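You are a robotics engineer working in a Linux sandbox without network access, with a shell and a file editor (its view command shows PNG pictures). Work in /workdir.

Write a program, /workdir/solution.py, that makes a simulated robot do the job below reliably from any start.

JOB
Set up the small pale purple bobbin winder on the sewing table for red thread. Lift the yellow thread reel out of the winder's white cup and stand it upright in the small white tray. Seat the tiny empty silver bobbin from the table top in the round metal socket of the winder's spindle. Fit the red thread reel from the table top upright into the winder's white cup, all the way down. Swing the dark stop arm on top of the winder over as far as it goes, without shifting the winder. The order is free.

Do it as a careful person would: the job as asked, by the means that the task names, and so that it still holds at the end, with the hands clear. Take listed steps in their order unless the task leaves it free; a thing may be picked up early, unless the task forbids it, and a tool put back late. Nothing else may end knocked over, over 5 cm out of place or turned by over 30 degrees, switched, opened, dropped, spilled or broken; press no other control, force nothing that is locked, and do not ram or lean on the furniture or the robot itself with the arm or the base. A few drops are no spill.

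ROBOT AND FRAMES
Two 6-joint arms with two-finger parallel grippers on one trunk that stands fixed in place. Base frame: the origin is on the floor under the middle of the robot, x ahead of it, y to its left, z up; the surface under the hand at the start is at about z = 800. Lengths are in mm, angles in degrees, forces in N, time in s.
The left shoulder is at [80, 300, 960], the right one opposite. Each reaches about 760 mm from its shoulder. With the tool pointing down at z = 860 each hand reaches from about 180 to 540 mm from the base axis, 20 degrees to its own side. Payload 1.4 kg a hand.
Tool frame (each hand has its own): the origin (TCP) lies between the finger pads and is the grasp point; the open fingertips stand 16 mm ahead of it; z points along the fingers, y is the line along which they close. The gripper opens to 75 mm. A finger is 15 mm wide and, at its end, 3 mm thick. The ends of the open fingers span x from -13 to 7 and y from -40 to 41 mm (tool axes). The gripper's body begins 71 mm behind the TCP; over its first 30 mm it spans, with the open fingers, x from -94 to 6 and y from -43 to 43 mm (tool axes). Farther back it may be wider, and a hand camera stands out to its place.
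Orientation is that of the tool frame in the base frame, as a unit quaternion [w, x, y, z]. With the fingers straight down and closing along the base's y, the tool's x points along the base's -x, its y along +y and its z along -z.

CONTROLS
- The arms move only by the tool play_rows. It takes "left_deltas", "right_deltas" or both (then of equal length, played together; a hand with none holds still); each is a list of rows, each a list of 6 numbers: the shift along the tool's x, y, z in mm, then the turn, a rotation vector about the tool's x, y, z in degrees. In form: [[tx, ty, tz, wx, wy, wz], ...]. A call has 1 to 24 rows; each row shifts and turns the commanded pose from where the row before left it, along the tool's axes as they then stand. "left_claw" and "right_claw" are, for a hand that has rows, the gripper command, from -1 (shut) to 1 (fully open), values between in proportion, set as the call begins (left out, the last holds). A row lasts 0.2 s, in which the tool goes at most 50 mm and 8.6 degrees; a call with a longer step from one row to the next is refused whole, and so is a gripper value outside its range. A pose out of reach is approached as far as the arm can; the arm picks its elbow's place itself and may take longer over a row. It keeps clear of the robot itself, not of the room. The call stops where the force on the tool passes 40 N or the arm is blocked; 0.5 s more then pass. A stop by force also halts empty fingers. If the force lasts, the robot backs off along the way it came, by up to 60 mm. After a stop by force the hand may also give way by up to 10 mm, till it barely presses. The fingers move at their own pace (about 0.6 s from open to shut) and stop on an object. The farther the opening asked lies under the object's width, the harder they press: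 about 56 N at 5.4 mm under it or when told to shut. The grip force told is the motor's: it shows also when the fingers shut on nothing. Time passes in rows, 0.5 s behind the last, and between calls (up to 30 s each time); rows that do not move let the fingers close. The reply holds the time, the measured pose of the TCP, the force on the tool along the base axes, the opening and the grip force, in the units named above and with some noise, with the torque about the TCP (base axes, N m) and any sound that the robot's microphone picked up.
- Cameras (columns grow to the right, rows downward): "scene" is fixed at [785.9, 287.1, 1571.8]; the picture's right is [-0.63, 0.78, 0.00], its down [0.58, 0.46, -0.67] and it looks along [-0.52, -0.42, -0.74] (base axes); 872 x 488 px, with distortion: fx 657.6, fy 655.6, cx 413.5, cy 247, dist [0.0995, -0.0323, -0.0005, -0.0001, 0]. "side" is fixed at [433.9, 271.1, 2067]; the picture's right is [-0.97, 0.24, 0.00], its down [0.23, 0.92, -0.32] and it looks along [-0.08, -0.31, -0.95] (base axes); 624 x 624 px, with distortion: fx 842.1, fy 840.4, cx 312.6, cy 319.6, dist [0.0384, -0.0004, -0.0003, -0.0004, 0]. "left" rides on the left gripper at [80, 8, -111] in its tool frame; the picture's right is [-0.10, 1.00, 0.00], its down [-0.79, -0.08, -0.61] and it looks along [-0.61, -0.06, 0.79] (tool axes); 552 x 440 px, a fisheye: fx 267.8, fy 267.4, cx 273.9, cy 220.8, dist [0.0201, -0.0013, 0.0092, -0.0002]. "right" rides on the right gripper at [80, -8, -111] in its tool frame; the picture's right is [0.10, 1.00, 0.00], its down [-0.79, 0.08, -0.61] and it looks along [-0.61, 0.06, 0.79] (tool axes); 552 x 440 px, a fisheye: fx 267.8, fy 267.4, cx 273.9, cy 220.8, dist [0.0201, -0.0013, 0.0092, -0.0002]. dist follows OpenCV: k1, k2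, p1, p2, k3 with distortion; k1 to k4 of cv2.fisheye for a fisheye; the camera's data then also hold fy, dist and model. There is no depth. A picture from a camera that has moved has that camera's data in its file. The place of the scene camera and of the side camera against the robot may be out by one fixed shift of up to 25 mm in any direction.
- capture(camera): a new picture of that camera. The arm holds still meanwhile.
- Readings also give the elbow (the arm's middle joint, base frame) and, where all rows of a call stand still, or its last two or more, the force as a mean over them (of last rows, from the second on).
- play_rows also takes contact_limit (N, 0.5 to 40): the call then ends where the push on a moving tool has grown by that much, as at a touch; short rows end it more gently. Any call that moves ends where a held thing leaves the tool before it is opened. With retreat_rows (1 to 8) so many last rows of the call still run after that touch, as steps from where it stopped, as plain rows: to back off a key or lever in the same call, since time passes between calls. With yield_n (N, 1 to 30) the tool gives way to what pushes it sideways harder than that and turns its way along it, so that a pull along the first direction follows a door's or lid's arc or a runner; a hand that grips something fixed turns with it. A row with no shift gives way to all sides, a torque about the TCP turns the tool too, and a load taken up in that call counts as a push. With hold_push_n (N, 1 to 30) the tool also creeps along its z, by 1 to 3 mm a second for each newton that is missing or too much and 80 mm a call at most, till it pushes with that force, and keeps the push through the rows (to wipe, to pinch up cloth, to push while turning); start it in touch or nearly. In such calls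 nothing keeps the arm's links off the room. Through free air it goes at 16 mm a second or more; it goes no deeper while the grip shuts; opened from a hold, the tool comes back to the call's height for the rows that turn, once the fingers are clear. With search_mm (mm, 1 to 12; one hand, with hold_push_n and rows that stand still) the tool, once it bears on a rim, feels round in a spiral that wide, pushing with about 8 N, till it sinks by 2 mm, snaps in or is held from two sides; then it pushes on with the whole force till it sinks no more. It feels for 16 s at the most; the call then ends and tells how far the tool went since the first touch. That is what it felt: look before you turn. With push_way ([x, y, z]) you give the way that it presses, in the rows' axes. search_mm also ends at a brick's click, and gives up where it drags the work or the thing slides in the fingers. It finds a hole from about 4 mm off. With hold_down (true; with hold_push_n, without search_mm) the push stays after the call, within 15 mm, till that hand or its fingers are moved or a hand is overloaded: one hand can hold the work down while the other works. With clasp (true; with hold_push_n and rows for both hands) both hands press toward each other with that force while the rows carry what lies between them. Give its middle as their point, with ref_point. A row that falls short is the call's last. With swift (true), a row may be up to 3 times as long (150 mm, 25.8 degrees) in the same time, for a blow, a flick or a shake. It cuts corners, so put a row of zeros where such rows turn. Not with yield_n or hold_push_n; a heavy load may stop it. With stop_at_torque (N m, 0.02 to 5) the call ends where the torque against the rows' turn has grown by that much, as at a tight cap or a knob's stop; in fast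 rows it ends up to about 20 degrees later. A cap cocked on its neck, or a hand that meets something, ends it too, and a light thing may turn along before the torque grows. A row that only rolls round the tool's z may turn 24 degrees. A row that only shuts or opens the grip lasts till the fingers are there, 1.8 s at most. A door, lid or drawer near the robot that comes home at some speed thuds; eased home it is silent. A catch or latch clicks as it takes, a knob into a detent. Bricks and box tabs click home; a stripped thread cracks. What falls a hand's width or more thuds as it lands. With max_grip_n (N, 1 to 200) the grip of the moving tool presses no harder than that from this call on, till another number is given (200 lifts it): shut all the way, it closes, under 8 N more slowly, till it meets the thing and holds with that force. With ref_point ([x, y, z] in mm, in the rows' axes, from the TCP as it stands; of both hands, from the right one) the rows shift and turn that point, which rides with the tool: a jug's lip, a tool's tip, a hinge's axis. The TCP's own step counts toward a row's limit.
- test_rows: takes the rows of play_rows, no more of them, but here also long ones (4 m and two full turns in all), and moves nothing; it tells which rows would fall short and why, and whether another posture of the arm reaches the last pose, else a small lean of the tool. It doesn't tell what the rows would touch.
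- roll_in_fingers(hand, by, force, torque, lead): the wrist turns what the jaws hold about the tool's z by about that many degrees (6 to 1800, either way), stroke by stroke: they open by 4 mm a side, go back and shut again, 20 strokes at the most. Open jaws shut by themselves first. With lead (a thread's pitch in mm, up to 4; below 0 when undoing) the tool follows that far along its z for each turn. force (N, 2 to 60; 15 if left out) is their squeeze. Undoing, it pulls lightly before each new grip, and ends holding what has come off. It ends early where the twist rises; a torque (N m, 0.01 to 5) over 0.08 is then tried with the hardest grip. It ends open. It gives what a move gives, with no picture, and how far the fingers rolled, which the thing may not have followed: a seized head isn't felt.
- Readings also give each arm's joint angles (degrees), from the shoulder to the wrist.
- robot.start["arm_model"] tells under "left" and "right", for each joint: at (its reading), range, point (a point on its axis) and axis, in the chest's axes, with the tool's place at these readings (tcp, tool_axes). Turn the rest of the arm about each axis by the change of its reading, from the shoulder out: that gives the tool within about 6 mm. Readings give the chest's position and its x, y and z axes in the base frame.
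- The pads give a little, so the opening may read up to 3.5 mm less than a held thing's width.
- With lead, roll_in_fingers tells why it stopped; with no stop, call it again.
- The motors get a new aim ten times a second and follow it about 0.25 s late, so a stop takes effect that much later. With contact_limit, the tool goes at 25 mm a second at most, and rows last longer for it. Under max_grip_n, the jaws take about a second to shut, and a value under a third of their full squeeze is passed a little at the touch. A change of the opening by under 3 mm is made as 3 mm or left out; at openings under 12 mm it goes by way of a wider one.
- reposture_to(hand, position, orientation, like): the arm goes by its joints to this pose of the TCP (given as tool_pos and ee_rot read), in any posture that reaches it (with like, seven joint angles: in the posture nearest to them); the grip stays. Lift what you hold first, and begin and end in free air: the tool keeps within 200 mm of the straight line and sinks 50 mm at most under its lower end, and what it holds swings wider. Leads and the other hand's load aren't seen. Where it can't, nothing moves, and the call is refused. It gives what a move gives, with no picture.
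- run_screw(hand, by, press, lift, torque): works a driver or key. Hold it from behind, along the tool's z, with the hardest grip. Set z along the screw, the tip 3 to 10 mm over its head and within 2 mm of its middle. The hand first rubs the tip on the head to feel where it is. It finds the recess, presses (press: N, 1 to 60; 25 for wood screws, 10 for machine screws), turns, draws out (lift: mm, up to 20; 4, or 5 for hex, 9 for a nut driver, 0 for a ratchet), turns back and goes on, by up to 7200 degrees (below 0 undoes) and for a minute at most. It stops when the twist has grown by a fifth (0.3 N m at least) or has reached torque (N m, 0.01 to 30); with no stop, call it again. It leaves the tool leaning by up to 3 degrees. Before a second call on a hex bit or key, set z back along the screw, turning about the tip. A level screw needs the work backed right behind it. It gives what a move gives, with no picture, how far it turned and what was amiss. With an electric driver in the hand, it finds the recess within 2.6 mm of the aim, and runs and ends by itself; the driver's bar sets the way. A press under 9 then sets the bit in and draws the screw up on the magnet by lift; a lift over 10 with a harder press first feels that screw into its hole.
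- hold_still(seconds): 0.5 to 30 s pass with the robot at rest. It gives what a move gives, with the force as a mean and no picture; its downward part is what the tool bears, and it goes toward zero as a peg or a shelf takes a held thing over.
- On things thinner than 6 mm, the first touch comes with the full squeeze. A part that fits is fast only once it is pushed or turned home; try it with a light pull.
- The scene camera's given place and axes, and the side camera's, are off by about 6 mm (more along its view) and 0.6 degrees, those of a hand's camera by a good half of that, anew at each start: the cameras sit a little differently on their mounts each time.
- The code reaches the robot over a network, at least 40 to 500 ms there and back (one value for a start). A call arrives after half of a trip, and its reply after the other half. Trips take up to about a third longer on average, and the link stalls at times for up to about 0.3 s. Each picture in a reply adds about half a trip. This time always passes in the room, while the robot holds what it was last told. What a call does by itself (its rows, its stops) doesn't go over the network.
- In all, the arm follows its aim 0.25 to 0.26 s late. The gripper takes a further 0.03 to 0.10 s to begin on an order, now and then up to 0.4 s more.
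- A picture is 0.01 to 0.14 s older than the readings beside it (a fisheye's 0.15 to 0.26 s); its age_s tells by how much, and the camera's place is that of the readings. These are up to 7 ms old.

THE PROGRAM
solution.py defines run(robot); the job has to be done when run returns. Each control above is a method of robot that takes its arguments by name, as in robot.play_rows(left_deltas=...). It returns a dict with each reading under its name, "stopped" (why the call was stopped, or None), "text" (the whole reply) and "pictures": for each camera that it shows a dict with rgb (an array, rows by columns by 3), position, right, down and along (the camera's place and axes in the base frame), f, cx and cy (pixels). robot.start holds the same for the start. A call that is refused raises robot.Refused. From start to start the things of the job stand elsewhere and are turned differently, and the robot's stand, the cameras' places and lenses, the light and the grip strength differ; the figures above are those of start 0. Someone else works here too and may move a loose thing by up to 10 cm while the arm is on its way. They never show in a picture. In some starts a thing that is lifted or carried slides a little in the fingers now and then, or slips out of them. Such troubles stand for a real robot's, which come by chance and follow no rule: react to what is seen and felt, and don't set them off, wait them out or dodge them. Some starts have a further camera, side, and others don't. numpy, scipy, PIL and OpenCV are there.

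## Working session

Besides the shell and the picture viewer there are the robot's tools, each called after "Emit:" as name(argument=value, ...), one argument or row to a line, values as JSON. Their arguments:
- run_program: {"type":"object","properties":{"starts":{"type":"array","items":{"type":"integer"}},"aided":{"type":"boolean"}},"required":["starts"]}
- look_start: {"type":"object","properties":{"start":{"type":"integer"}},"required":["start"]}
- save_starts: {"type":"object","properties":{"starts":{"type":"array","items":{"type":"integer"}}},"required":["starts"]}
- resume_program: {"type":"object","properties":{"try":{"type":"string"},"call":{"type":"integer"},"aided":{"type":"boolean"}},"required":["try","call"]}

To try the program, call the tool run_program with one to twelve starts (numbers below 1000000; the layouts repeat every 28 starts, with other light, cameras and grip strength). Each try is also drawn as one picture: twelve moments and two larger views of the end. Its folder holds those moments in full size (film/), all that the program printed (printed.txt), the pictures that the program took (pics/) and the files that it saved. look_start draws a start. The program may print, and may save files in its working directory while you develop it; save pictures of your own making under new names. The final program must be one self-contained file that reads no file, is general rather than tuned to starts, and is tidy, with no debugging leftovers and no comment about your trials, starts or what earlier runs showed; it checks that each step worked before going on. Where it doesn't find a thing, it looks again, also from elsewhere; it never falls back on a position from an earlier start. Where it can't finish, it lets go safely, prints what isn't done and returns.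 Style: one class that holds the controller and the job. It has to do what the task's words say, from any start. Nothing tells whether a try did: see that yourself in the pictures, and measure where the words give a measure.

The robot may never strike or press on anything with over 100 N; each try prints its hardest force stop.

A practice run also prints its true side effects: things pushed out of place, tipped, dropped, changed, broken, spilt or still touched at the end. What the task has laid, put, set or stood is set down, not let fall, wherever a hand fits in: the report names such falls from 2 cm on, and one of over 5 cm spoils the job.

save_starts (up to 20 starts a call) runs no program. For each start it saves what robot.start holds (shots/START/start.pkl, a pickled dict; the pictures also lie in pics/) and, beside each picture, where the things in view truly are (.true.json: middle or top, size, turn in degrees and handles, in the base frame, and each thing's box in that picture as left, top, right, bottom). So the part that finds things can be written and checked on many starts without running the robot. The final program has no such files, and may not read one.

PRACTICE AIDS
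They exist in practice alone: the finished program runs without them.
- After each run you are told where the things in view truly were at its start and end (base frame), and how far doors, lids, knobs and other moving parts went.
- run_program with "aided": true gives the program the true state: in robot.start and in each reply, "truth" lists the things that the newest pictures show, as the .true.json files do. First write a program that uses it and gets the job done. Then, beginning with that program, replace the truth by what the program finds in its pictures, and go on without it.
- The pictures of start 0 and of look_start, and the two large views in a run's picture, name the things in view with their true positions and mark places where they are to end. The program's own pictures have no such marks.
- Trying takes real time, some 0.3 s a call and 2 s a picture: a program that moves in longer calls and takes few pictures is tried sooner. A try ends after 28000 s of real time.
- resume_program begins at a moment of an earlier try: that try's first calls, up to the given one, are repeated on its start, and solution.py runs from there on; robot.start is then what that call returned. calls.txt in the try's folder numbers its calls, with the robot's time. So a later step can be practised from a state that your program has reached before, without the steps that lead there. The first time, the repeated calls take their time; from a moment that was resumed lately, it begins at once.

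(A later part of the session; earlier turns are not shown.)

```bash
cd /workdir; cat > dev/lay.py <<'E'
import pickle, json, glob, numpy as np
def label(things):
    out={}
    for t in things:
        nm=t['name']
        if nm=='thread reel': nm='yellow' if t['foot_top_z'][0]>830 else 'red'
        if 'top' in t: nm+=' top'
        out.setdefault(nm,t)
    return out
def truth(n):
    th=[]
    for f in sorted(glob.glob(f'/workdir/shots/{n}/pics/*.true.json')):
        th+=json.load(open(f))['things']
    return label(th)
if __name__=='__main__':
  for n in range(40):
    t=truth(n); s=pickle.load(open(f'/workdir/shots/{n}/start.pkl','rb'))
    g=lambda k,f='centre': (t[k][f] if k in t else None)
    print(n,'cup',g('winder reel cup top','top'),g('winder reel cup top','yaw'),'red',g('red'),'bob',g('empty bobbin'),'tray',g('bobbin tray top','top'),g('bobbin tray top','yaw'),'SM',g('sewing machine'), len(s['pictures']), np.round(s['right_tool_pos']), np.round(s['pictures']['scene']['position']), s['chest position'])
E
python3 dev/lay.py
```

```text
0 cup [590.0, -35.0, 855.0] -90.0 red [495.0, -304.0, 828.0] bob [409.0, 121.0, 806.0] tray [420.0, -110.0, 803.0] 90.0 SM [642.0, 378.0, 953.0] 4 [ 397. -298.  884.] [ 786.  287. 1572.] [-0.0, 0.0, 959.9]
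1 cup [590.0, -35.0, 855.0] -90.0 red [580.0, -342.0, 828.0] bob [562.0, 32.0, 806.0] tray [420.0, -110.0, 803.0] 90.0 SM [642.0, 378.0, 953.0] 4 [ 398. -299.  885.] [ 465.  678. 1881.] [-0.2, 0.2, 959.9]
2 cup [590.0, -35.0, 855.0] -90.0 red [397.0, -291.0, 828.0] bob [341.0, -16.0, 806.0] tray [420.0, -110.0, 803.0] 90.0 SM [642.0, 378.0, 953.0] 4 [ 396. -300.  884.] [ 401.  472. 1563.] [0.0, 0.1, 960.0]
3 cup [590.0, -35.0, 855.0] -90.0 red [345.0, -313.0, 828.0] bob [503.0, 145.0, 806.0] tray [420.0, -110.0, 803.0] 90.0 SM [642.0, 378.0, 953.0] 4 [ 398. -303.  884.] [ 718.  297. 1618.] [-0.1, 0.0, 960.2]
4 cup [590.0, -85.0, 855.0] -90.0 red [516.0, -437.0, 828.0] bob [347.0, 55.0, 806.0] tray [420.0, -160.0, 803.0] 90.0 SM [642.0, 328.0, 953.0] 4 [ 398. -298.  884.] [ 736.  334. 1623.] [-0.1, 0.1, 960.0]
5 cup [540.0, -35.0, 855.0] -90.0 red [392.0, -244.0, 828.0] bob [440.0, -57.0, 806.0] tray [370.0, -110.0, 803.0] 90.0 SM [592.0, 378.0, 953.0] 4 [ 397. -300.  884.] [ 358.  451. 1559.] [-0.1, -0.1, 959.9]
6 cup [590.0, -35.0, 855.0] -90.0 red [460.0, -359.0, 828.0] bob [430.0, 131.0, 806.0] tray [420.0, -110.0, 803.0] 90.0 SM [642.0, 378.0, 953.0] 4 [ 398. -303.  885.] [ 753.  596. 1854.] [0.1, -0.1, 959.9]
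7 cup [540.0, -35.0, 855.0] -90.0 red [530.0, -304.0, 828.0] bob [444.0, 135.0, 806.0] tray [370.0, -110.0, 803.0] 90.0 SM [592.0, 378.0, 953.0] 4 [ 399. -299.  885.] [ 234.  590. 1480.] [-0.1, -0.0, 959.8]
8 cup [590.0, -85.0, 855.0] -90.0 red [609.0, -293.0, 828.0] bob [434.0, 74.0, 806.0] tray [420.0, -160.0, 803.0] 90.0 SM [642.0, 328.0, 953.0] 4 [ 397. -303.  885.] [ 494.  452. 1646.] [0.1, -0.1, 960.0]
9 cup [540.0, -35.0, 855.0] -90.0 red [517.0, -262.0, 828.0] bob [331.0, 42.0, 806.0] tray [370.0, -110.0, 803.0] 90.0 SM [592.0, 378.0, 953.0] 4 [ 399. -299.  885.] [ 758.  411. 1499.] [0.1, 0.2, 960.0]
10 cup [590.0, -35.0, 855.0] -90.0 red [419.0, -253.0, 828.0] bob [421.0, 129.0, 806.0] tray [420.0, -110.0, 803.0] 90.0 SM [642.0, 378.0, 953.0] 4 [ 398. -303.  884.] [ 527.  202. 1681.] [0.0, 0.1, 960.1]
11 cup [590.0, -35.0, 855.0] -90.0 red [342.0, -272.0, 828.0] bob [472.0, 76.0, 806.0] tray [420.0, -110.0, 803.0] 90.0 SM [642.0, 378.0, 953.0] 4 [ 400. -300.  885.] [ 575.  488. 1546.] [-0.0, -0.2, 960.1]
12 cup [540.0, -35.0, 855.0] -90.0 red [548.0, -214.0, 828.0] bob [344.0, 24.0, 806.0] tray [370.0, -110.0, 803.0] 90.0 SM [592.0, 378.0, 953.0] 4 [ 397. -300.  884.] [ 760.  364. 1504.] [0.1, 0.1, 960.1]
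13 cup [540.0, -35.0, 855.0] -90.0 red [424.0, -243.0, 828.0] bob [363.0, 90.0, 806.0] tray [370.0, -110.0, 803.0] 90.0 SM [592.0, 378.0, 953.0] 4 [ 397. -303.  884.] [ 397.  794. 1720.] [-0.0, -0.1, 960.1]
14 cup [540.0, -35.0, 855.0] -90.0 red [310.0, -249.0, 828.0] bob [336.0, 26.0, 806.0] tray [370.0, -110.0, 803.0] 90.0 SM [592.0, 378.0, 953.0] 4 [ 396. -298.  884.] [ 255.  439. 1594.] [-0.0, -0.1, 960.1]
15 cup [590.0, -35.0, 855.0] -90.0 red [345.0, -279.0, 828.0] bob [391.0, 82.0, 806.0] tray [420.0, -110.0, 803.0] 90.0 SM [642.0, 378.0, 953.0] 4 [ 397. -303.  884.] [ 636.  460. 1545.] [0.1, 0.1, 960.1]
16 cup [590.0, -35.0, 855.0] -90.0 red [539.0, -334.0, 828.0] bob [503.0, 152.0, 806.0] tray [420.0, -110.0, 803.0] 90.0 SM [642.0, 378.0, 953.0] 4 [ 394. -303.  884.] [ 436. 1147. 1974.] [0.1, -0.1, 960.0]
17 cup [540.0, -35.0, 855.0] -90.0 red [535.0, -330.0, 828.0] bob [401.0, 93.0, 806.0] tray [370.0, -110.0, 803.0] 90.0 SM [592.0, 378.0, 953.0] 4 [ 396. -300.  884.] [ 709.  445. 1548.] [-0.1, 0.2, 959.9]
18 cup [590.0, -35.0, 855.0] -90.0 red [457.0, -339.0, 828.0] bob [427.0, 166.0, 806.0] tray [420.0, -110.0, 803.0] 90.0 SM [642.0, 378.0, 953.0] 4 [ 398. -300.  884.] [-422. 1171. 1469.] [0.0, 0.1, 960.0]
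19 cup [540.0, -35.0, 855.0] -90.0 red [463.0, -397.0, 828.0] bob [385.0, 62.0, 806.0] tray [370.0, -110.0, 803.0] 90.0 SM [592.0, 378.0, 953.0] 4 [ 398. -298.  885.] [ 600.  493. 1532.] [0.0, -0.0, 960.1]
20 cup [590.0, -35.0, 855.0] -90.0 red [591.0, -279.0, 828.0] bob [412.0, 12.0, 806.0] tray [420.0, -110.0, 803.0] 90.0 SM [642.0, 378.0, 953.0] 4 [ 398. -303.  884.] [ 549.  479. 1602.] [0.1, 0.0, 960.0]
21 cup [590.0, -85.0, 855.0] -90.0 red [439.0, -306.0, 828.0] bob [448.0, 23.0, 806.0] tray [420.0, -160.0, 803.0] 90.0 SM [642.0, 328.0, 953.0] 4 [ 397. -298.  884.] [ 317.  448. 1583.] [-0.1, 0.0, 960.2]
22 cup [590.0, -35.0, 855.0] -90.0 red [540.0, -297.0, 828.0] bob [536.0, 90.0, 806.0] tray [420.0, -110.0, 803.0] 90.0 SM [642.0, 378.0, 953.0] 4 [ 394. -303.  884.] [ 552.  495. 1551.] [0.1, -0.1, 960.0]
23 cup [590.0, -85.0, 855.0] -90.0 red [367.0, -260.0, 828.0] bob [474.0, -57.0, 806.0] tray [420.0, -160.0, 803.0] 90.0 SM [642.0, 328.0, 953.0] 4 [ 400. -300.  885.] [ 661.  370. 1561.] [-0.1, 0.3, 960.1]
24 cup [590.0, -85.0, 855.0] -90.0 red [494.0, -298.0, 828.0] bob [401.0, 1.0, 806.0] tray [420.0, -160.0, 803.0] 90.0 SM [642.0, 328.0, 953.0] 4 [ 398. -298.  885.] [ 781.  352. 1540.] [-0.0, -0.0, 960.1]
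25 cup [590.0, -35.0, 855.0] -90.0 red [521.0, -369.0, 828.0] bob [501.0, 119.0, 806.0] tray [420.0, -110.0, 803.0] 90.0 SM [642.0, 378.0, 953.0] 4 [ 398. -299.  885.] [ 639.  876. 1637.] [0.0, 0.0, 959.7]
26 cup [590.0, -35.0, 855.0] -90.0 red [390.0, -297.0, 828.0] bob [460.0, 63.0, 806.0] tray [420.0, -110.0, 803.0] 90.0 SM [642.0, 378.0, 953.0] 4 [ 398. -300.  885.] [ 274.  456. 1594.] [-0.0, 0.1, 959.9]
27 cup [590.0, -35.0, 855.0] -90.0 red [512.0, -254.0, 828.0] bob [547.0, 45.0, 806.0] tray [420.0, -110.0, 803.0] 90.0 SM [642.0, 378.0, 953.0] 4 [ 398. -299.  885.] [ 471.  568. 1447.] [0.3, 0.0, 960.1]
28 cup [590.0, -35.0, 855.0] -90.0 red [495.0, -304.0, 828.0] bob [409.0, 121.0, 806.0] tray [420.0, -110.0, 803.0] 90.0 SM [642.0, 378.0, 953.0] 4 [ 397. -303.  885.] [ 562.  448. 1581.] [-0.1, 0.1, 959.9]
29 cup [590.0, -35.0, 855.0] -90.0 red [580.0, -342.0, 828.0] bob [562.0, 32.0, 806.0] tray [420.0, -110.0, 803.0] 90.0 SM [642.0, 378.0, 953.0] 4 [ 398. -303.  884.] [ 457.  784. 1786.] [0.2, -0.1, 960.1]
30 cup [590.0, -35.0, 855.0] -90.0 red [397.0, -291.0, 828.0] bob [341.0, -16.0, 806.0] tray [420.0, -110.0, 803.0] 90.0 SM [642.0, 378.0, 953.0] 4 [ 396. -300.  884.] [ 646.  450. 1504.] [0.1, 0.1, 959.9]
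31 cup [590.0, -35.0, 855.0] -90.0 red [345.0, -313.0, 828.0] bob [503.0, 145.0, 806.0] tray [420.0, -110.0, 803.0] 90.0 SM [642.0, 378.0, 953.0] 4 [ 397. -303.  884.] [ 536.  946. 1580.] [-0.1, 0.0, 959.9]
32 cup [590.0, -85.0, 855.0] -90.0 red [516.0, -437.0, 828.0] bob [347.0, 55.0, 806.0] tray [420.0, -160.0, 803.0] 90.0 SM [642.0, 328.0, 953.0] 4 [ 398. -300.  885.] [ 772.  437. 1519.] [-0.1, -0.1, 960.0]
33 cup [540.0, -35.0, 855.0] -90.0 red [392.0, -244.0, 828.0] bob [440.0, -57.0, 806.0] tray [370.0, -110.0, 803.0] 90.0 SM [592.0, 378.0, 953.0] 4 [ 397. -300.  885.] [  88.  636. 1818.] [-0.0, 0.1, 960.1]
34 cup [590.0, -35.0, 855.0] -90.0 red [460.0, -359.0, 828.0] bob [430.0, 131.0, 806.0] tray [420.0, -110.0, 803.0] 90.0 SM [642.0, 378.0, 953.0] 4 [ 399. -300.  885.] [ 717.  404. 1550.] [0.0, 0.0, 959.8]
35 cup [540.0, -35.0, 855.0] -90.0 red [530.0, -304.0, 828.0] bob [444.0, 135.0, 806.0] tray [370.0, -110.0, 803.0] 90.0 SM [592.0, 378.0, 953.0] 4 [ 399. -303.  884.] [ 645.  426. 1585.] [0.1, -0.1, 960.0]
36 cup [590.0, -85.0, 855.0] -90.0 red [609.0, -293.0, 828.0] bob [434.0, 74.0, 806.0] tray [420.0, -160.0, 803.0] 90.0 SM [642.0, 328.0, 953.0] 4 [ 397. -303.  885.] [ 756.  450. 1554.] [-0.2, -0.1, 959.9]
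37 cup [540.0, -35.0, 855.0] -90.0 red [517.0, -262.0, 828.0] bob [331.0, 42.0, 806.0] tray [370.0, -110.0, 803.0] 90.0 SM [592.0, 378.0, 953.0] 4 [ 400. -299.  885.] [ 717.  361. 1564.] [-0.1, 0.0, 960.0]
38 cup [590.0, -35.0, 855.0] -90.0 red [419.0, -253.0, 828.0] bob [421.0, 129.0, 806.0] tray [420.0, -110.0, 803.0] 90.0 SM [642.0, 378.0, 953.0] 4 [ 398. -303.  884.] [ 738.  455. 1452.] [0.1, -0.0, 959.9]
39 cup [590.0, -35.0, 855.0] -90.0 red [342.0, -272.0, 828.0] bob [472.0, 76.0, 806.0] tray [420.0, -110.0, 803.0] 90.0 SM [642.0, 378.0, 953.0] 4 [ 400. -299.  885.] [ 544.  930. 1595.] [0.0, 0.0, 960.2]
```

```bash
cd /workdir; cat > dev/kin.py <<'E'
import pickle, numpy as np
from scipy.spatial.transform import Rotation as Rot
from scipy.optimize import least_squares
S=pickle.load(open('/workdir/shots/0/start.pkl','rb'))
def fk(q,side='right',S=S):
    m=S['arm_model'][side]; R=np.eye(3); t=np.zeros(3); pts=[]
    for i in range(7):
        a=np.array(m['axis'][i]); p=np.array(m['point'][i])
        pts.append(R@p+t+[0,0,960])
        if not a.any(): continue
        Ri=Rot.from_rotvec(a/np.linalg.norm(a)*np.radians(q[i]-m['at'][i])).as_matrix()
        t=R@(p-Ri@p)+t; R=R@Ri
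    return R@np.array(m['tcp'])+t+[0,0,960], R@np.array(m['tool_axes']).T, np.array(pts)
def tool(az,th):
    a,t=np.radians(az),np.radians(th)
    z=np.array([np.sin(t)*np.cos(a),np.sin(t)*np.sin(a),-np.cos(t)]); y=np.array([-np.sin(a),np.cos(a),0])
    return np.stack([np.cross(y,z),y,z],1)
def ik(p,R,side='right'):
    m=S['arm_model'][side]; rg=np.array(m['range']); idx=[0,1,3,4,5,6]
    def f(x):
        q=np.zeros(7); q[idx]=x; P,Q,_=fk(q,side)
        return np.r_[P-p,200*Rot.from_matrix(Q@R.T).as_rotvec()]
    r=least_squares(f,np.array(m['at'])[idx],bounds=(rg[idx,0],rg[idx,1]))
    q=np.zeros(7); q[idx]=r.x
    return q,np.linalg.norm(r.fun)
if __name__=='__main__':
    np.set_printoptions(precision=1,suppress=True)
    for nm,p in [('cup',(590,-35,900)),('cup up',(590,-35,935)),('sp',(590,-110,868)),('sp up',(590,-110,900)),('bob',(503,152,806)),('bob up',(503,152,850)),('tray',(370,-110,848)),('red',(310,-249,845)),('red',(609,-293,845)),('bob',(331,42,806))]:
        az=np.degrees(np.arctan2(p[1]+300,p[0]-60))
        for th in (25,30,35,40,45,50):
            q,e=ik(np.array(p,float),tool(az,th)); print(nm,p,th,q,round(e,1))
E
python3 dev/kin.py
python3 - <<'E'
import pickle,cv2,numpy as np,sys
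sys.path.insert(0,'/workdir/dev')
import json
ims=[]
for n,c in [(2,'scene'),(5,'scene'),(9,'scene'),(27,'scene'),(38,'scene'),(26,'scene')]:
    s=pickle.load(open(f'/workdir/shots/{n}/start.pkl','rb'))
    t=[t for t in json.load(open(f'/workdir/shots/{n}/pics/000_{c}.true.json'))['things'] if t['name']=='bobbin winder'][0]
    b=t['box']; cx,cy=(b[0]+b[2])//2,(b[1]+b[3])//2
    im=cv2.getRectSubPix(s['pictures'][c]['rgb'],(170,170),(float(cx),float(cy)))
    ims.append(cv2.resize(im[...,::-1],None,fx=3,fy=3,interpolation=cv2.INTER_CUBIC))
cv2.imwrite('/workdir/dev/m.png',np.vstack([np.hstack(ims[:3]),np.hstack(ims[3:])]))
E
```

```text
cup (590, -35, 900) 25 [26.6 70.9  0.  13.8 66.9 90.   0. ] 15.4
cup (590, -35, 900) 30 [26.6 70.9  0.  13.8 64.9 90.   0. ] 1.9
cup (590, -35, 900) 35 [26.6 56.   0.  44.4 44.5 90.   0. ] 0.0
cup (590, -35, 900) 40 [26.6 49.3  0.  58.9 31.8 90.   0. ] 0.0
cup (590, -35, 900) 45 [26.6 44.7  0.  69.7 20.6 90.   0. ] 0.0
cup (590, -35, 900) 50 [26.6 41.3  0.  78.5 10.1 90.   0. ] 0.0
cup up (590, -35, 935) 25 [26.6 67.3  0.  13.8 68.8 90.   0. ] 23.3
cup up (590, -35, 935) 30 [26.6 67.3  0.  13.8 66.8 90.   0. ] 9.8
cup up (590, -35, 935) 35 [26.6 58.8  0.  31.1 55.1 90.   0. ] 0.0
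cup up (590, -35, 935) 40 [26.6 49.2  0.  51.1 39.7 90.   0. ] 0.0
cup up (590, -35, 935) 45 [26.6 43.6  0.  63.7 27.8 90.   0. ] 0.0
cup up (590, -35, 935) 50 [26.6 39.5  0.  73.6 17.  90.   0. ] 0.0
sp (590, -110, 868) 25 [19.7 60.4  0.  40.2 54.4 90.   0. ] 0.0
sp (590, -110, 868) 30 [19.7 52.6  0.  56.2 41.2 90.   0. ] 0.0
sp (590, -110, 868) 35 [19.7 47.2  0.  67.8 30.  90.   0. ] 0.0
sp (590, -110, 868) 40 [19.7 43.2  0.  77.2 19.6 90.   0. ] 0.0
sp (590, -110, 868) 45 [19.7 40.   0.  85.4  9.6 90.   0. ] 0.0
sp (590, -110, 868) 50 [19.7 37.7  0.  92.6 -0.3 90.   0. ] 0.0
sp up (590, -110, 900) 25 [19.7 63.3  0.  27.3 64.4 90.   0. ] 0.0
sp up (590, -110, 900) 30 [19.7 52.3  0.  49.5 48.2 90.   0. ] 0.0
sp up (590, -110, 900) 35 [19.7 46.   0.  62.6 36.4 90.   0. ] 0.0
sp up (590, -110, 900) 40 [19.7 41.3  0.  73.  25.7 90.   0. ] 0.0
sp up (590, -110, 900) 45 [19.7 37.7  0.  81.7 15.6 90.   0. ] 0.0
sp up (590, -110, 900) 50 [19.7 34.9  0.  89.4  5.7 90.   0. ] 0.0
bob (503, 152, 806) 25 [45.6 81.9  0.  13.8 53.6 90.   0. ] 26.2
bob (503, 152, 806) 30 [45.6 82.1  0.  13.8 51.3 90.   0. ] 12.9
bob (503, 152, 806) 35 [45.6 79.6  0.  19.5 45.9 90.   0. ] 0.0
bob (503, 152, 806) 40 [45.6 67.3  0.  46.3 26.3 90.   0. ] 0.0
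bob (503, 152, 806) 45 [45.6 62.2  0.  59.1 13.7 90.   0. ] 0.0
bob (503, 152, 806) 50 [45.6 59.   0.  68.6  2.4 90.   0. ] 0.0
bob up (503, 152, 850) 25 [45.6 77.4  0.  13.8 57.  90.   0. ] 31.3
bob up (503, 152, 850) 30 [45.6 77.5  0.  13.8 54.8 90.   0. ] 17.9
bob up (503, 152, 850) 35 [45.6 77.7  0.  13.8 52.5 90.   0. ] 4.5
bob up (503, 152, 850) 40 [45.6 65.4  0.  40.1 34.5 90.   0. ] 0.0
bob up (503, 152, 850) 45 [45.6 58.9  0.  55.3 20.8 90.   0. ] 0.0
bob up (503, 152, 850) 50 [45.6 54.8  0.  65.9  9.2 90.   0. ] 0.0
tray (370, -110, 848) 25 [ 31.5  14.6   0.  120.5  19.9  90.    0. ] 0.0
tray (370, -110, 848) 30 [ 31.5  11.4   0.  126.3  12.4  90.    0. ] 0.0
tray (370, -110, 848) 35 [ 31.5   8.6   0.  131.9   4.5  90.    0. ] 0.0
tray (370, -110, 848) 40 [ 31.5   6.4   0.  137.3  -3.7  90.    0. ] 0.0
tray (370, -110, 848) 45 [ 31.5   4.8   0.  142.6 -12.4  90.    0. ] 0.0
tray (370, -110, 848) 50 [ 31.5   4.    0.  147.6 -21.6  90.    0. ] 0.0
red (310, -249, 845) 25 [ 11.5  -7.9   0.  145.4  17.5  90.   -0. ] 0.0
red (310, -249, 845) 30 [ 11.5 -11.9   0.  150.3  11.7  90.   -0. ] 0.0
red (310, -249, 845) 35 [ 11.5 -15.8   0.  155.1   5.6  90.   -0. ] 0.0
red (310, -249, 845) 40 [ 11.5 -19.3   0.  160.   -0.7  90.   -0. ] 0.0
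red (310, -249, 845) 45 [ 11.5 -22.3   0.  164.9  -7.6  90.   -0. ] 0.0
red (310, -249, 845) 50 [ 11.5 -24.6   0.  169.8 -15.1  90.   -0. ] 0.0
red (609, -293, 845) 25 [ 0.7 55.2  0.  55.2 44.6 90.   0. ] 0.0
red (609, -293, 845) 30 [ 0.7 49.6  0.  67.  33.4 90.   0. ] 0.0
red (609, -293, 845) 35 [ 0.7 45.3  0.  76.7 23.1 90.   0. ] 0.0
red (609, -293, 845) 40 [ 0.7 41.9  0.  85.  13.1 90.   0. ] 0.0
red (609, -293, 845) 45 [ 0.7 39.3  0.  92.4  3.3 90.   0. ] 0.0
red (609, -293, 845) 50 [ 0.7 37.5  0.  98.9 -6.4 90.   0. ] 0.0
bob (331, 42, 806) 25 [ 51.6  33.1   0.  104.1  17.9  90.    0. ] 0.0
bob (331, 42, 806) 30 [ 51.6  30.2   0.  110.6   9.2  90.    0. ] 0.0
bob (331, 42, 806) 35 [ 51.6  28.    0.  116.7   0.4  90.    0. ] 0.0
bob (331, 42, 806) 40 [ 51.6  26.3   0.  122.4  -8.7  90.    0. ] 0.0
bob (331, 42, 806) 45 [ 51.6  25.4   0.  127.7 -18.1  90.    0. ] 0.0
bob (331, 42, 806) 50 [ 51.6  25.3   0.  132.6 -27.9  90.    0. ] 0.0Traceback (most recent call last):
  File "<stdin>", line 7, in <module>
IndexError: list index out of range
```

View /workdir/dev/m.png

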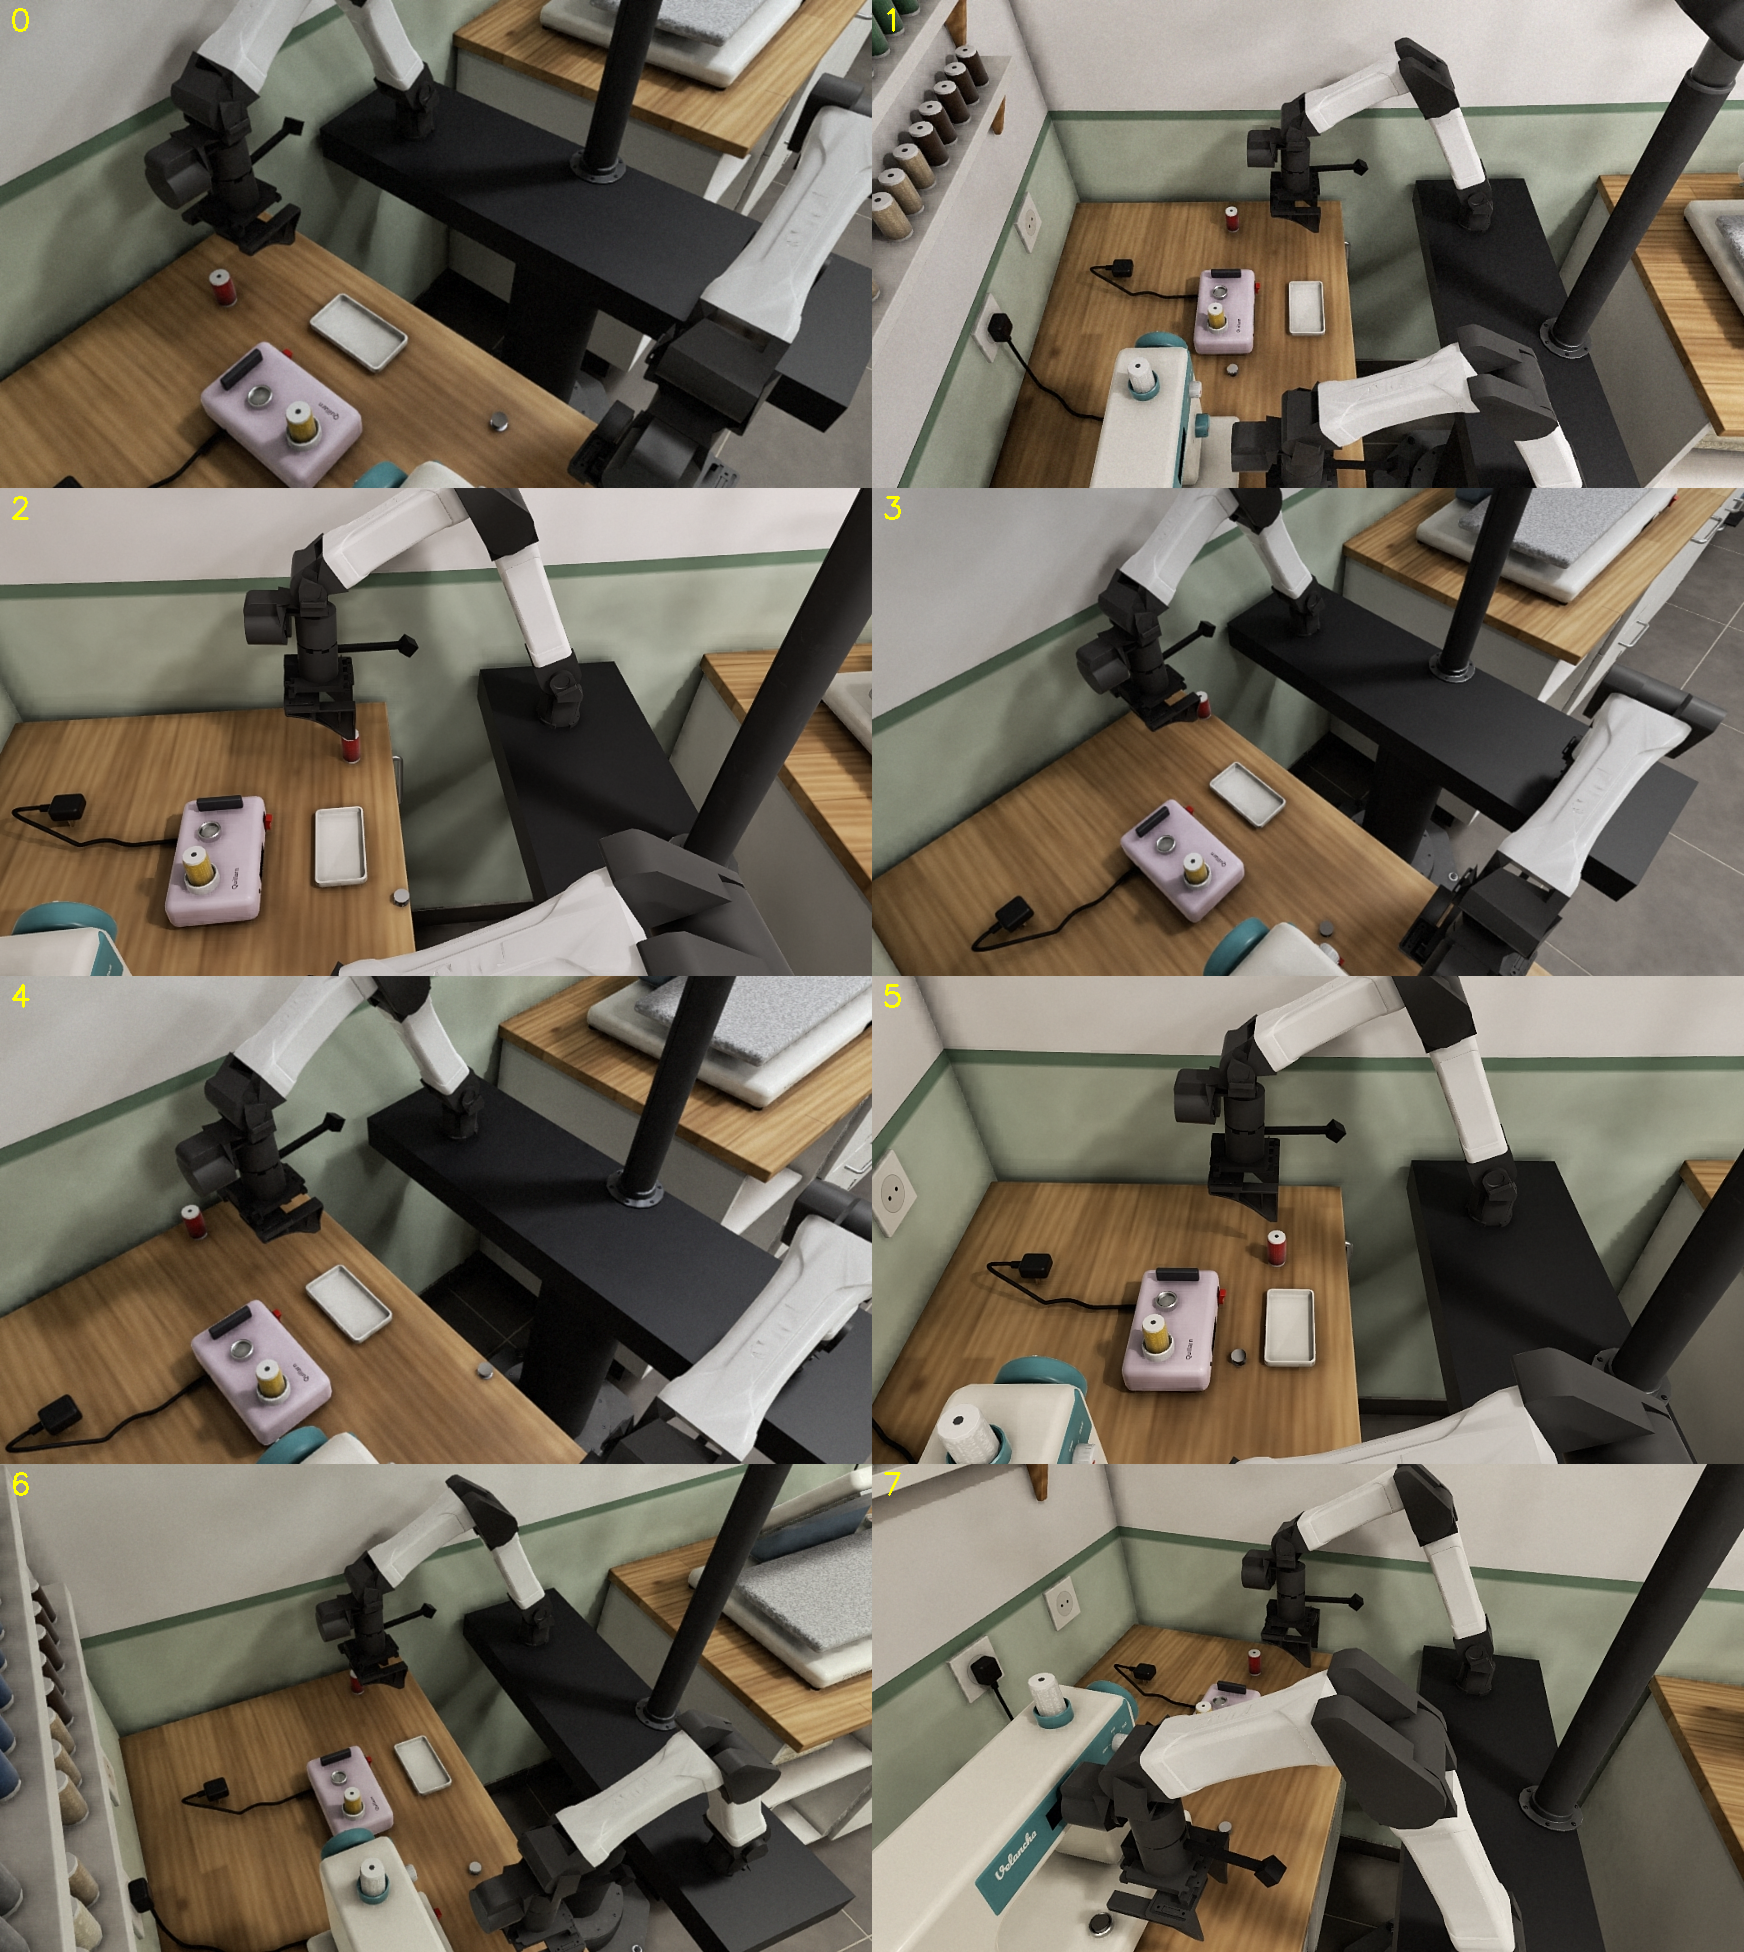

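```bash
cd /workdir; cat > dev/base.py <<'E'
import pickle, numpy as np
from scipy.spatial.transform import Rotation as Rot
np.set_printoptions(precision=1,suppress=True,linewidth=200)
def tool(az,th):
    a,t=np.radians(az),np.radians(th)
    z=np.array([np.sin(t)*np.cos(a),np.sin(t)*np.sin(a),-np.cos(t)]); y=np.array([-np.sin(a),np.cos(a),0])
    return np.stack([np.cross(y,z),y,z],1)
def pose(r,h):
    q=r[h+'_ee_rot']; return np.array(r[h+'_tool_pos'],float), Rot.from_quat([q[1],q[2],q[3],q[0]]).as_matrix()
def azi(p,h='right'): return np.degrees(np.arctan2(p[1]-(300 if h=='left' else -300),p[0]-60))
class X:
    def __init__(s,robot):
        s.r=robot; s.last=robot.start; s.cmd={h:pose(robot.start,h) for h in('left','right')}; s.log=[]
    def rows(s,h,p,R,step=30,turn=6):
        p0,R0=s.cmd[h]; rv=Rot.from_matrix(R0.T@R).as_rotvec()
        n=int(max(1,np.ceil(np.linalg.norm(p-p0)/step),np.ceil(np.degrees(np.linalg.norm(rv))/turn)))
        out=[]
        for i in range(n):
            Ri=R0@Rot.from_rotvec(rv*i/n).as_matrix()
            out.append([float(v) for v in np.r_[Ri.T@(p-p0)/n,np.degrees(rv)/n]])
        return out
    def go(s,h,p,R,claw=None,step=30,still=1,**kw):
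        p=np.array(p,float); rows=s.rows(h,p,R,step)+[[0.]*6]*still
        while rows:
            a={h+'_deltas':rows[:24]}; rows=rows[24:]
            if claw is not None: a[h+'_claw']=claw
            s.last=s.r.play_rows(**a,**kw)
        s.cmd[h]=(p,R); P,Q=pose(s.last,h)
        print(h,'t',s.last['t'],'cmd',p,'err',P-p,np.degrees(Rot.from_matrix(Q@R.T).as_rotvec()),'F',s.last[h+'_force'],'w',s.last[h+'_width'],s.last['stopped'],list(s.last.get('pictures',{})))
        return s.last
    def snap(s,*cams,tag=''):
        for c in cams:
            r=s.r.capture(camera=c); r=dict(r); r['tag']=tag; r['cmd']=dict(s.cmd); s.log.append(r)
    def save(s): pickle.dump(s.log,open('log.pkl','wb'))
E
cat dev/base.py > solution.py; cat >> solution.py <<'E'
def run(robot):
    x=X(robot)
    print([a for a in dir(robot) if not a.startswith('_')])
    r=x.go('right',[397,-298,980],tool(0,0)); print(r['text']); print(r.keys())
    x.snap('right'); print(x.log[-1]['text']); print(x.log[-1].keys())
    for p,th in [((420,-200,1000),0),((440,-120,1000),0),((470,-140,980),10),((520,-130,930),20),((540,-130,900),30),((560,-120,900),40),((590,-110,900),40),((590,-110,885),40),((590,-110,940),40),((540,-60,940),40),((540,-60,900),40),((450,0,900),30),((409,121,900),30),((409,121,840),40),((409,121,950),40),((400,-110,900),40),((440,-304,900),40),((440,-304,850),40)]:
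        x.go('right',p,tool(azi(p),th)); x.snap('right')
    x.snap('scene','side')
    x.save()
E
```

```text
(no output)
```

Emit:
run_program(
  starts=[0],
  aided=true,
)

```text
start 0: the program ran to its end; ended at 33 s after 40 calls; force stops 0; side effects: none; picture: runs/003_start0/film.png
truly, at the start (base frame, mm): thread reel middle [590.0, -35.0, 883.0], turned 90.0 degrees; bobbin tray top [420.0, -110.0, 803.0], turned 90.0 degrees; empty bobbin middle [409.0, 121.0, 806.0], turned 16.0 degrees; winder spindle top [590.0, -110.0, 858.0], turned -90.0 degrees; thread reel middle [495.0, -304.0, 828.0], turned -20.0 degrees; winder reel cup top [590.0, -35.0, 855.0], turned -90.0 degrees; bobbin winder stop arm middle [580.0, -153.0, 867.0], turned to 0.0 degrees (shut 0.0, open 25.0); sewing machine power switch middle [535.0, 190.0, 832.0], turned to -0.0 degrees (shut 0.0, open 24.0); wound bobbin middle [575.0, 350.0, 866.0], turned 90.0 degrees; bobbin winder power switch middle [520.0, -145.0, 829.0], turned to -0.0 degrees (shut 0.0, open 24.0); bobbin tray middle [420.0, -110.0, 807.0], turned 90.0 degrees; sewing machine stitch dial middle [590.0, 210.0, 940.0], turned to -60.0 degrees (shut -60.0, open 60.0); sewing machine middle [642.0, 378.0, 953.0], turned -90.0 degrees; sewing machine speed dial middle [590.0, 205.0, 1040.0], turned to -60.0 degrees (shut -60.0, open 60.0); bobbin winder spindle middle [590.0, -110.0, 858.0], turned to -0.0 degrees (shut 0.0, open 360.0); bobbin winder middle [580.0, -90.0, 834.0], turned -90.0 degrees
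truly, at the end (base frame, mm): thread reel middle [590.0, -35.0, 883.0], turned 90.0 degrees; bobbin tray top [420.0, -110.0, 803.0], turned 90.0 degrees; empty bobbin middle [409.0, 121.0, 806.0], turned 16.0 degrees; winder spindle top [590.0, -110.0, 858.0], turned -90.0 degrees; thread reel middle [495.0, -304.0, 828.0], turned -20.0 degrees; winder reel cup top [590.0, -35.0, 855.0], turned -90.0 degrees; bobbin winder stop arm middle [580.0, -153.0, 867.0], turned to 0.0 degrees (shut 0.0, open 25.0); sewing machine power switch middle [535.0, 190.0, 832.0], turned to -0.0 degrees (shut 0.0, open 24.0); sewing machine stitch dial middle [590.0, 210.0, 940.0], turned to -60.0 degrees (shut -60.0, open 60.0); sewing machine middle [642.0, 378.0, 953.0], turned -90.0 degrees; sewing machine speed dial middle [590.0, 205.0, 1040.0], turned to -60.0 degrees (shut -60.0, open 60.0); bobbin winder power switch middle [520.0, -145.0, 829.0], turned to -0.0 degrees (shut 0.0, open 24.0); bobbin tray middle [420.0, -110.0, 807.0], turned 90.0 degrees; sewing machine start key middle [598.0, 480.0, 975.0], slid to -0.0 (shut 0.0, open 3.0); sewing machine needle bar middle [638.0, 480.0, 917.0], slid to -0.0 (shut 0.0, open 18.0); sewing machine handwheel middle [650.0, 135.0, 1030.0], turned to 0.0 degrees (shut 0.0, open 360.0)
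truly, parts that move: bobbin winder stop arm turns from 0 (shut) to 25 (open) degrees: 0 at the start, 0 to 0 on the way, 0 at the end; sewing machine power switch turns from 0 (shut) to 24 (open) degrees: -0 at the start, -0 to -0 on the way, -0 at the end; bobbin winder power switch turns from 0 (shut) to 24 (open) degrees: -0 at the start, -0 to -0 on the way, -0 at the end; sewing machine stitch dial turns from -60 (shut) to 60 (open) degrees: -60 at the start, -60 to -60 on the way, -60 at the end; sewing machine speed dial turns from -60 (shut) to 60 (open) degrees: -60 at the start, -60 to -60 on the way, -60 at the end; bobbin winder spindle turns from 0 (shut) to 360 (open) degrees: -0 at the start, -0 to -0 on the way, -0 at the end; sewing machine start key slides from 0 (shut) to 3 (open) mm: -0 at the start, -0 to -0 on the way, -0 at the end; sewing machine handwheel turns from 0 (shut) to 360 (open) degrees: 0 at the start, 0 to 0 on the way, 0 at the end
'left_force', 'left_torque', 'left_width', 'left_grip_force', 'left_joint angles', 'left_elbow', 'right_tool_pos', 'right_ee_rot', 'right_force', 'right_torque', 'right_width', 'right_grip_force', 'right_joint angles', 'right_elbow', "right joints allow a turn about the tool's z of", 'chest position', 'chest axes', 'truth', 'pictures'])
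taken
dict_keys(['stopped', 'text', 'taken', 'truth', 'pictures', 'tag', 'cmd'])
right t 3.5 cmd [ 420. -200. 1000.] err [ -5.  -22.8  -3.5] [ 0.3 -0.5 -3.6] F [-9.7, -3.5, -4.4] w 75.0 None []
right t 4.6 cmd [ 440. -120. 1000.] err [-24.5 -95.6  -4.5] [  0.5  -0.6 -12.5] F [-5.8, -2.0, -3.0] w 75.0 None []
right t 6.1 cmd [ 470. -140.  980.] err [-27.1 -98.2  -8.8] [  0.    0.1 -12.3] F [4.7, 1.1, 1.5] w 75.0 None []
right t 7.7 cmd [ 520. -130.  930.] err [ -25.5 -108.1   -0.6] [  0.4  -0.9 -12.2] F [-0.5, 1.4, 0.5] w 75.0 None []
right t 9.2 cmd [ 540. -130.  900.] err [ -25.8 -112.    -9.9] [  0.2   0.1 -12.3] F [5.0, 1.0, -0.5] w 75.0 None []
right t 10.7 cmd [ 560. -120.  900.] err [ -24.7 -118.6   -9.7] [  0.1   0.2 -12.4] F [4.4, 1.4, -0.7] w 75.0 None []
right t 12.2 cmd [ 590. -110.  900.] err [ -24.7 -125.3   -2.6] [  0.4  -0.9 -12.4] F [-5.0, -0.3, -0.3] w 75.0 None []
right t 13.4 cmd [ 590. -110.  885.] err [ -22.8 -125.1    2.6] [  0.4  -1.  -12.4] F [0.2, 1.0, 2.3] w 75.0 None []
right t 14.9 cmd [ 590. -110.  940.] err [ -26.4 -125.6  -15.2] [  0.1   0.4 -12.4] F [-0.2, 0.1, -3.2] w 75.0 None []
right t 16.6 cmd [540. -60. 940.] err [ -11.6 -116.7  -10.2] [  0.1   0.  -12.1] F [4.5, 0.8, -0.1] w 75.0 None []
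right t 18.1 cmd [540. -60. 900.] err [ -10.5 -116.1    1.5] [  0.5  -1.1 -12.2] F [0.4, -1.0, 1.6] w 75.0 None []
right t 19.9 cmd [450.   0. 900.] err [   0.3 -101.   -13.7] [ -0.1   0.3 -12.1] F [-0.4, -1.7, -1.4] w 75.0 None []
right t 22.0 cmd [409. 121. 900.] err [ 30.1 -95.1  -4.5] [  0.7  -0.8 -12.3] F [-4.5, -4.3, -1.4] w 75.0 None []
right t 23.5 cmd [409. 121. 840.] err [ 31.5 -93.4  -8.4] [  0.1  -0.  -12.6] F [2.3, 1.2, 0.1] w 75.0 None []
right t 25.3 cmd [409. 121. 950.] err [ 29.5 -94.5 -14.2] [ -0.4   0.4 -12.4] F [-1.4, -2.2, -1.8] w 75.0 None []
right t 28.0 cmd [ 400. -110.  900.] err [-18.6 -86.3  -9. ] [ -0.1   0.  -12.7] F [3.9, 0.7, 0.1] w 75.0 None []
right t 30.5 cmd [ 440. -304.  900.] err [-63.  -85.4 -10. ] [  0.2  -0.1 -11.7] F [-4.5, 4.0, -0.4] w 74.9 None []
right t 31.9 cmd [ 440. -304.  850.] err [-54.7 -87.   -2.1] [  0.   -1.7 -10.9] F [0.8, 1.2, 2.4] w 74.9 None []
```

```bash
cd /workdir; head -c 2500 runs/003_start0/printed.txt; echo; ls runs/003_start0 runs/003_start0/film; head -c 1500 runs/003_start0/calls.txt; ls runs/003_start0/pics | head -5
```

```text
['Refused', 'start']
right t 1.6 cmd [ 397. -298.  980.] err [-0.2  0.  -3.2] [0.1 0.7 0.1] F [0.3, 0.3, -1.3] w 75.0 None []
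t: 1.6
left_tool_pos: [392.4, 297.2, 889.6]
left_ee_rot: [-0.01, 0.005, 1.0, -0.003]
left_force: [0.4, -0.2, 0.0]
left_torque: [0.0, -0.02, 0.0]
left_width: 75.0
left_grip_force: 0.0
left_joint angles: [0.3, 26.6, 0.0, 92.6, 61.9, 89.6, -0.3]
left_elbow: [198.0, 299.0, 1195.9]
right_tool_pos: [396.8, -298.0, 976.8]
right_ee_rot: [-0.006, -0.001, 1.0, 0.001]
right_force: [0.3, 0.3, -1.3]
right_torque: [0.01, 0.0, 0.02]
right_width: 75.0
right_grip_force: 0.0
right_joint angles: [0.3, 25.1, 0.0, 74.7, 80.9, 89.9, 0.2]
right_elbow: [192.1, -298.9, 1199.0]
right joints allow a turn about the tool's z of: [120.0, -120.0]
chest position: [-0.0, 0.0, 959.9]
chest axes: [[1.0, 0.0, 0.0], [0.0, 1.0, 0.0], [0.0, 0.0, 1.0]]
dict_keys(['stopped', 'text', 't', 'left_tool_pos', 'left_ee_rot', 'left_force', 'left_torque', 'left_width', 'left_grip_force', 'left_joint angles', 'left_elbow', 'right_tool_pos', 'right_ee_rot', 'right_force', 'right_torque', 'right_width', 'right_grip_force', 'right_joint angles', 'right_elbow', "right joints allow a turn about the tool's z of", 'chest position', 'chest axes', 'truth', 'pictures'])
taken
dict_keys(['stopped', 'text', 'taken', 'truth', 'pictures', 'tag', 'cmd'])
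right t 3.5 cmd [ 420. -200. 1000.] err [ -5.  -22.8  -3.5] [ 0.3 -0.5 -3.6] F [-9.7, -3.5, -4.4] w 75.0 None []
right t 4.6 cmd [ 440. -120. 1000.] err [-24.5 -95.6  -4.5] [  0.5  -0.6 -12.5] F [-5.8, -2.0, -3.0] w 75.0 None []
right t 6.1 cmd [ 470. -140.  980.] err [-27.1 -98.2  -8.8] [  0.    0.1 -12.3] F [4.7, 1.1, 1.5] w 75.0 None []
right t 7.7 cmd [ 520. -130.  930.] err [ -25.5 -108.1   -0.6] [  0.4  -0.9 -12.2] F [-0.5, 1.4, 0.5] w 75.0 None []
right t 9.2 cmd [ 540. -130.  900.] err [ -25.8 -112.    -9.9] [  0.2   0.1 -12.3] F [5.0, 1.0, -0.5] w 75.0 None []
right t 10.7 cmd [ 560. -120.  900.] err [ -24.7 -118.6   -9.7] [  0.1   0.2 -12.4] F [4.4, 1.4, -0.7] w 75.0 None []
right t 12.2 cmd [ 590. -110.  900.] err [ -24.7 -125.3   -2.6] [  0.4  -0.9 -12.4] F [-5.0, -0.3, -0.3] w 75.0 None []
right t 13.4 cmd [ 590. -110.  885.] err [ -22.8 -125.1    2.6] [  0.4  -1.  -12.4] F [0.2, 1.0, 2.3] w 75.0 None []
right t 14.9 cmd [ 590. -110.  940.] err [ -26.4 -125.6  -15.2] [  0.1   0.4 -12.4] F [-0.2, 0.1, -3.2] w 75.0 None []
right t 16.6 cmd [540. -60. 940.] err [ -11.6 -116.7  -10.2] [  0.1   0.  -12.1] F [4.5, 0.8, -0.1] w 75.0 None []
runs/003_start0:
calls.txt
film
film.png
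log.pkl
pics
printed.txt
solution.py

runs/003_start0/film:
00_0s.png
01_6s.png
02_6s.png
03_12s.png
04_18s.png
05_18s.png
06_23s.png
07_23s.png
08_30s.png
09_32s.png
10_32s.png
11_33s.png
1 1.6 s play_rows
2 1.8 s capture
3 3.5 s play_rows
4 3.7 s capture
5 4.6 s play_rows
6 4.7 s capture
7 6.1 s play_rows
8 6.2 s capture
9 7.7 s play_rows
10 7.9 s capture
11 9.2 s play_rows
12 9.3 s capture
13 10.7 s play_rows
14 10.8 s capture
15 12.2 s play_rows
16 12.3 s capture
17 13.4 s play_rows
18 13.6 s capture
19 14.9 s play_rows
20 15.1 s capture
21 16.6 s play_rows
22 16.7 s capture
23 18.1 s play_rows
24 18.2 s capture
25 19.9 s play_rows
26 20.1 s capture
27 22.0 s play_rows
28 22.1 s capture
29 23.5 s play_rows
30 23.6 s capture
31 25.3 s play_rows
32 25.5 s capture
33 28.0 s play_rows
34 28.1 s capture
35 30.5 s play_rows
36 30.6 s capture
37 31.9 s play_rows
38 32.2 s capture
39 32.4 s capture
40 32.7 s capture
000_left.json
000_left.png
000_right.json
000_right.png
000_scene.json
```

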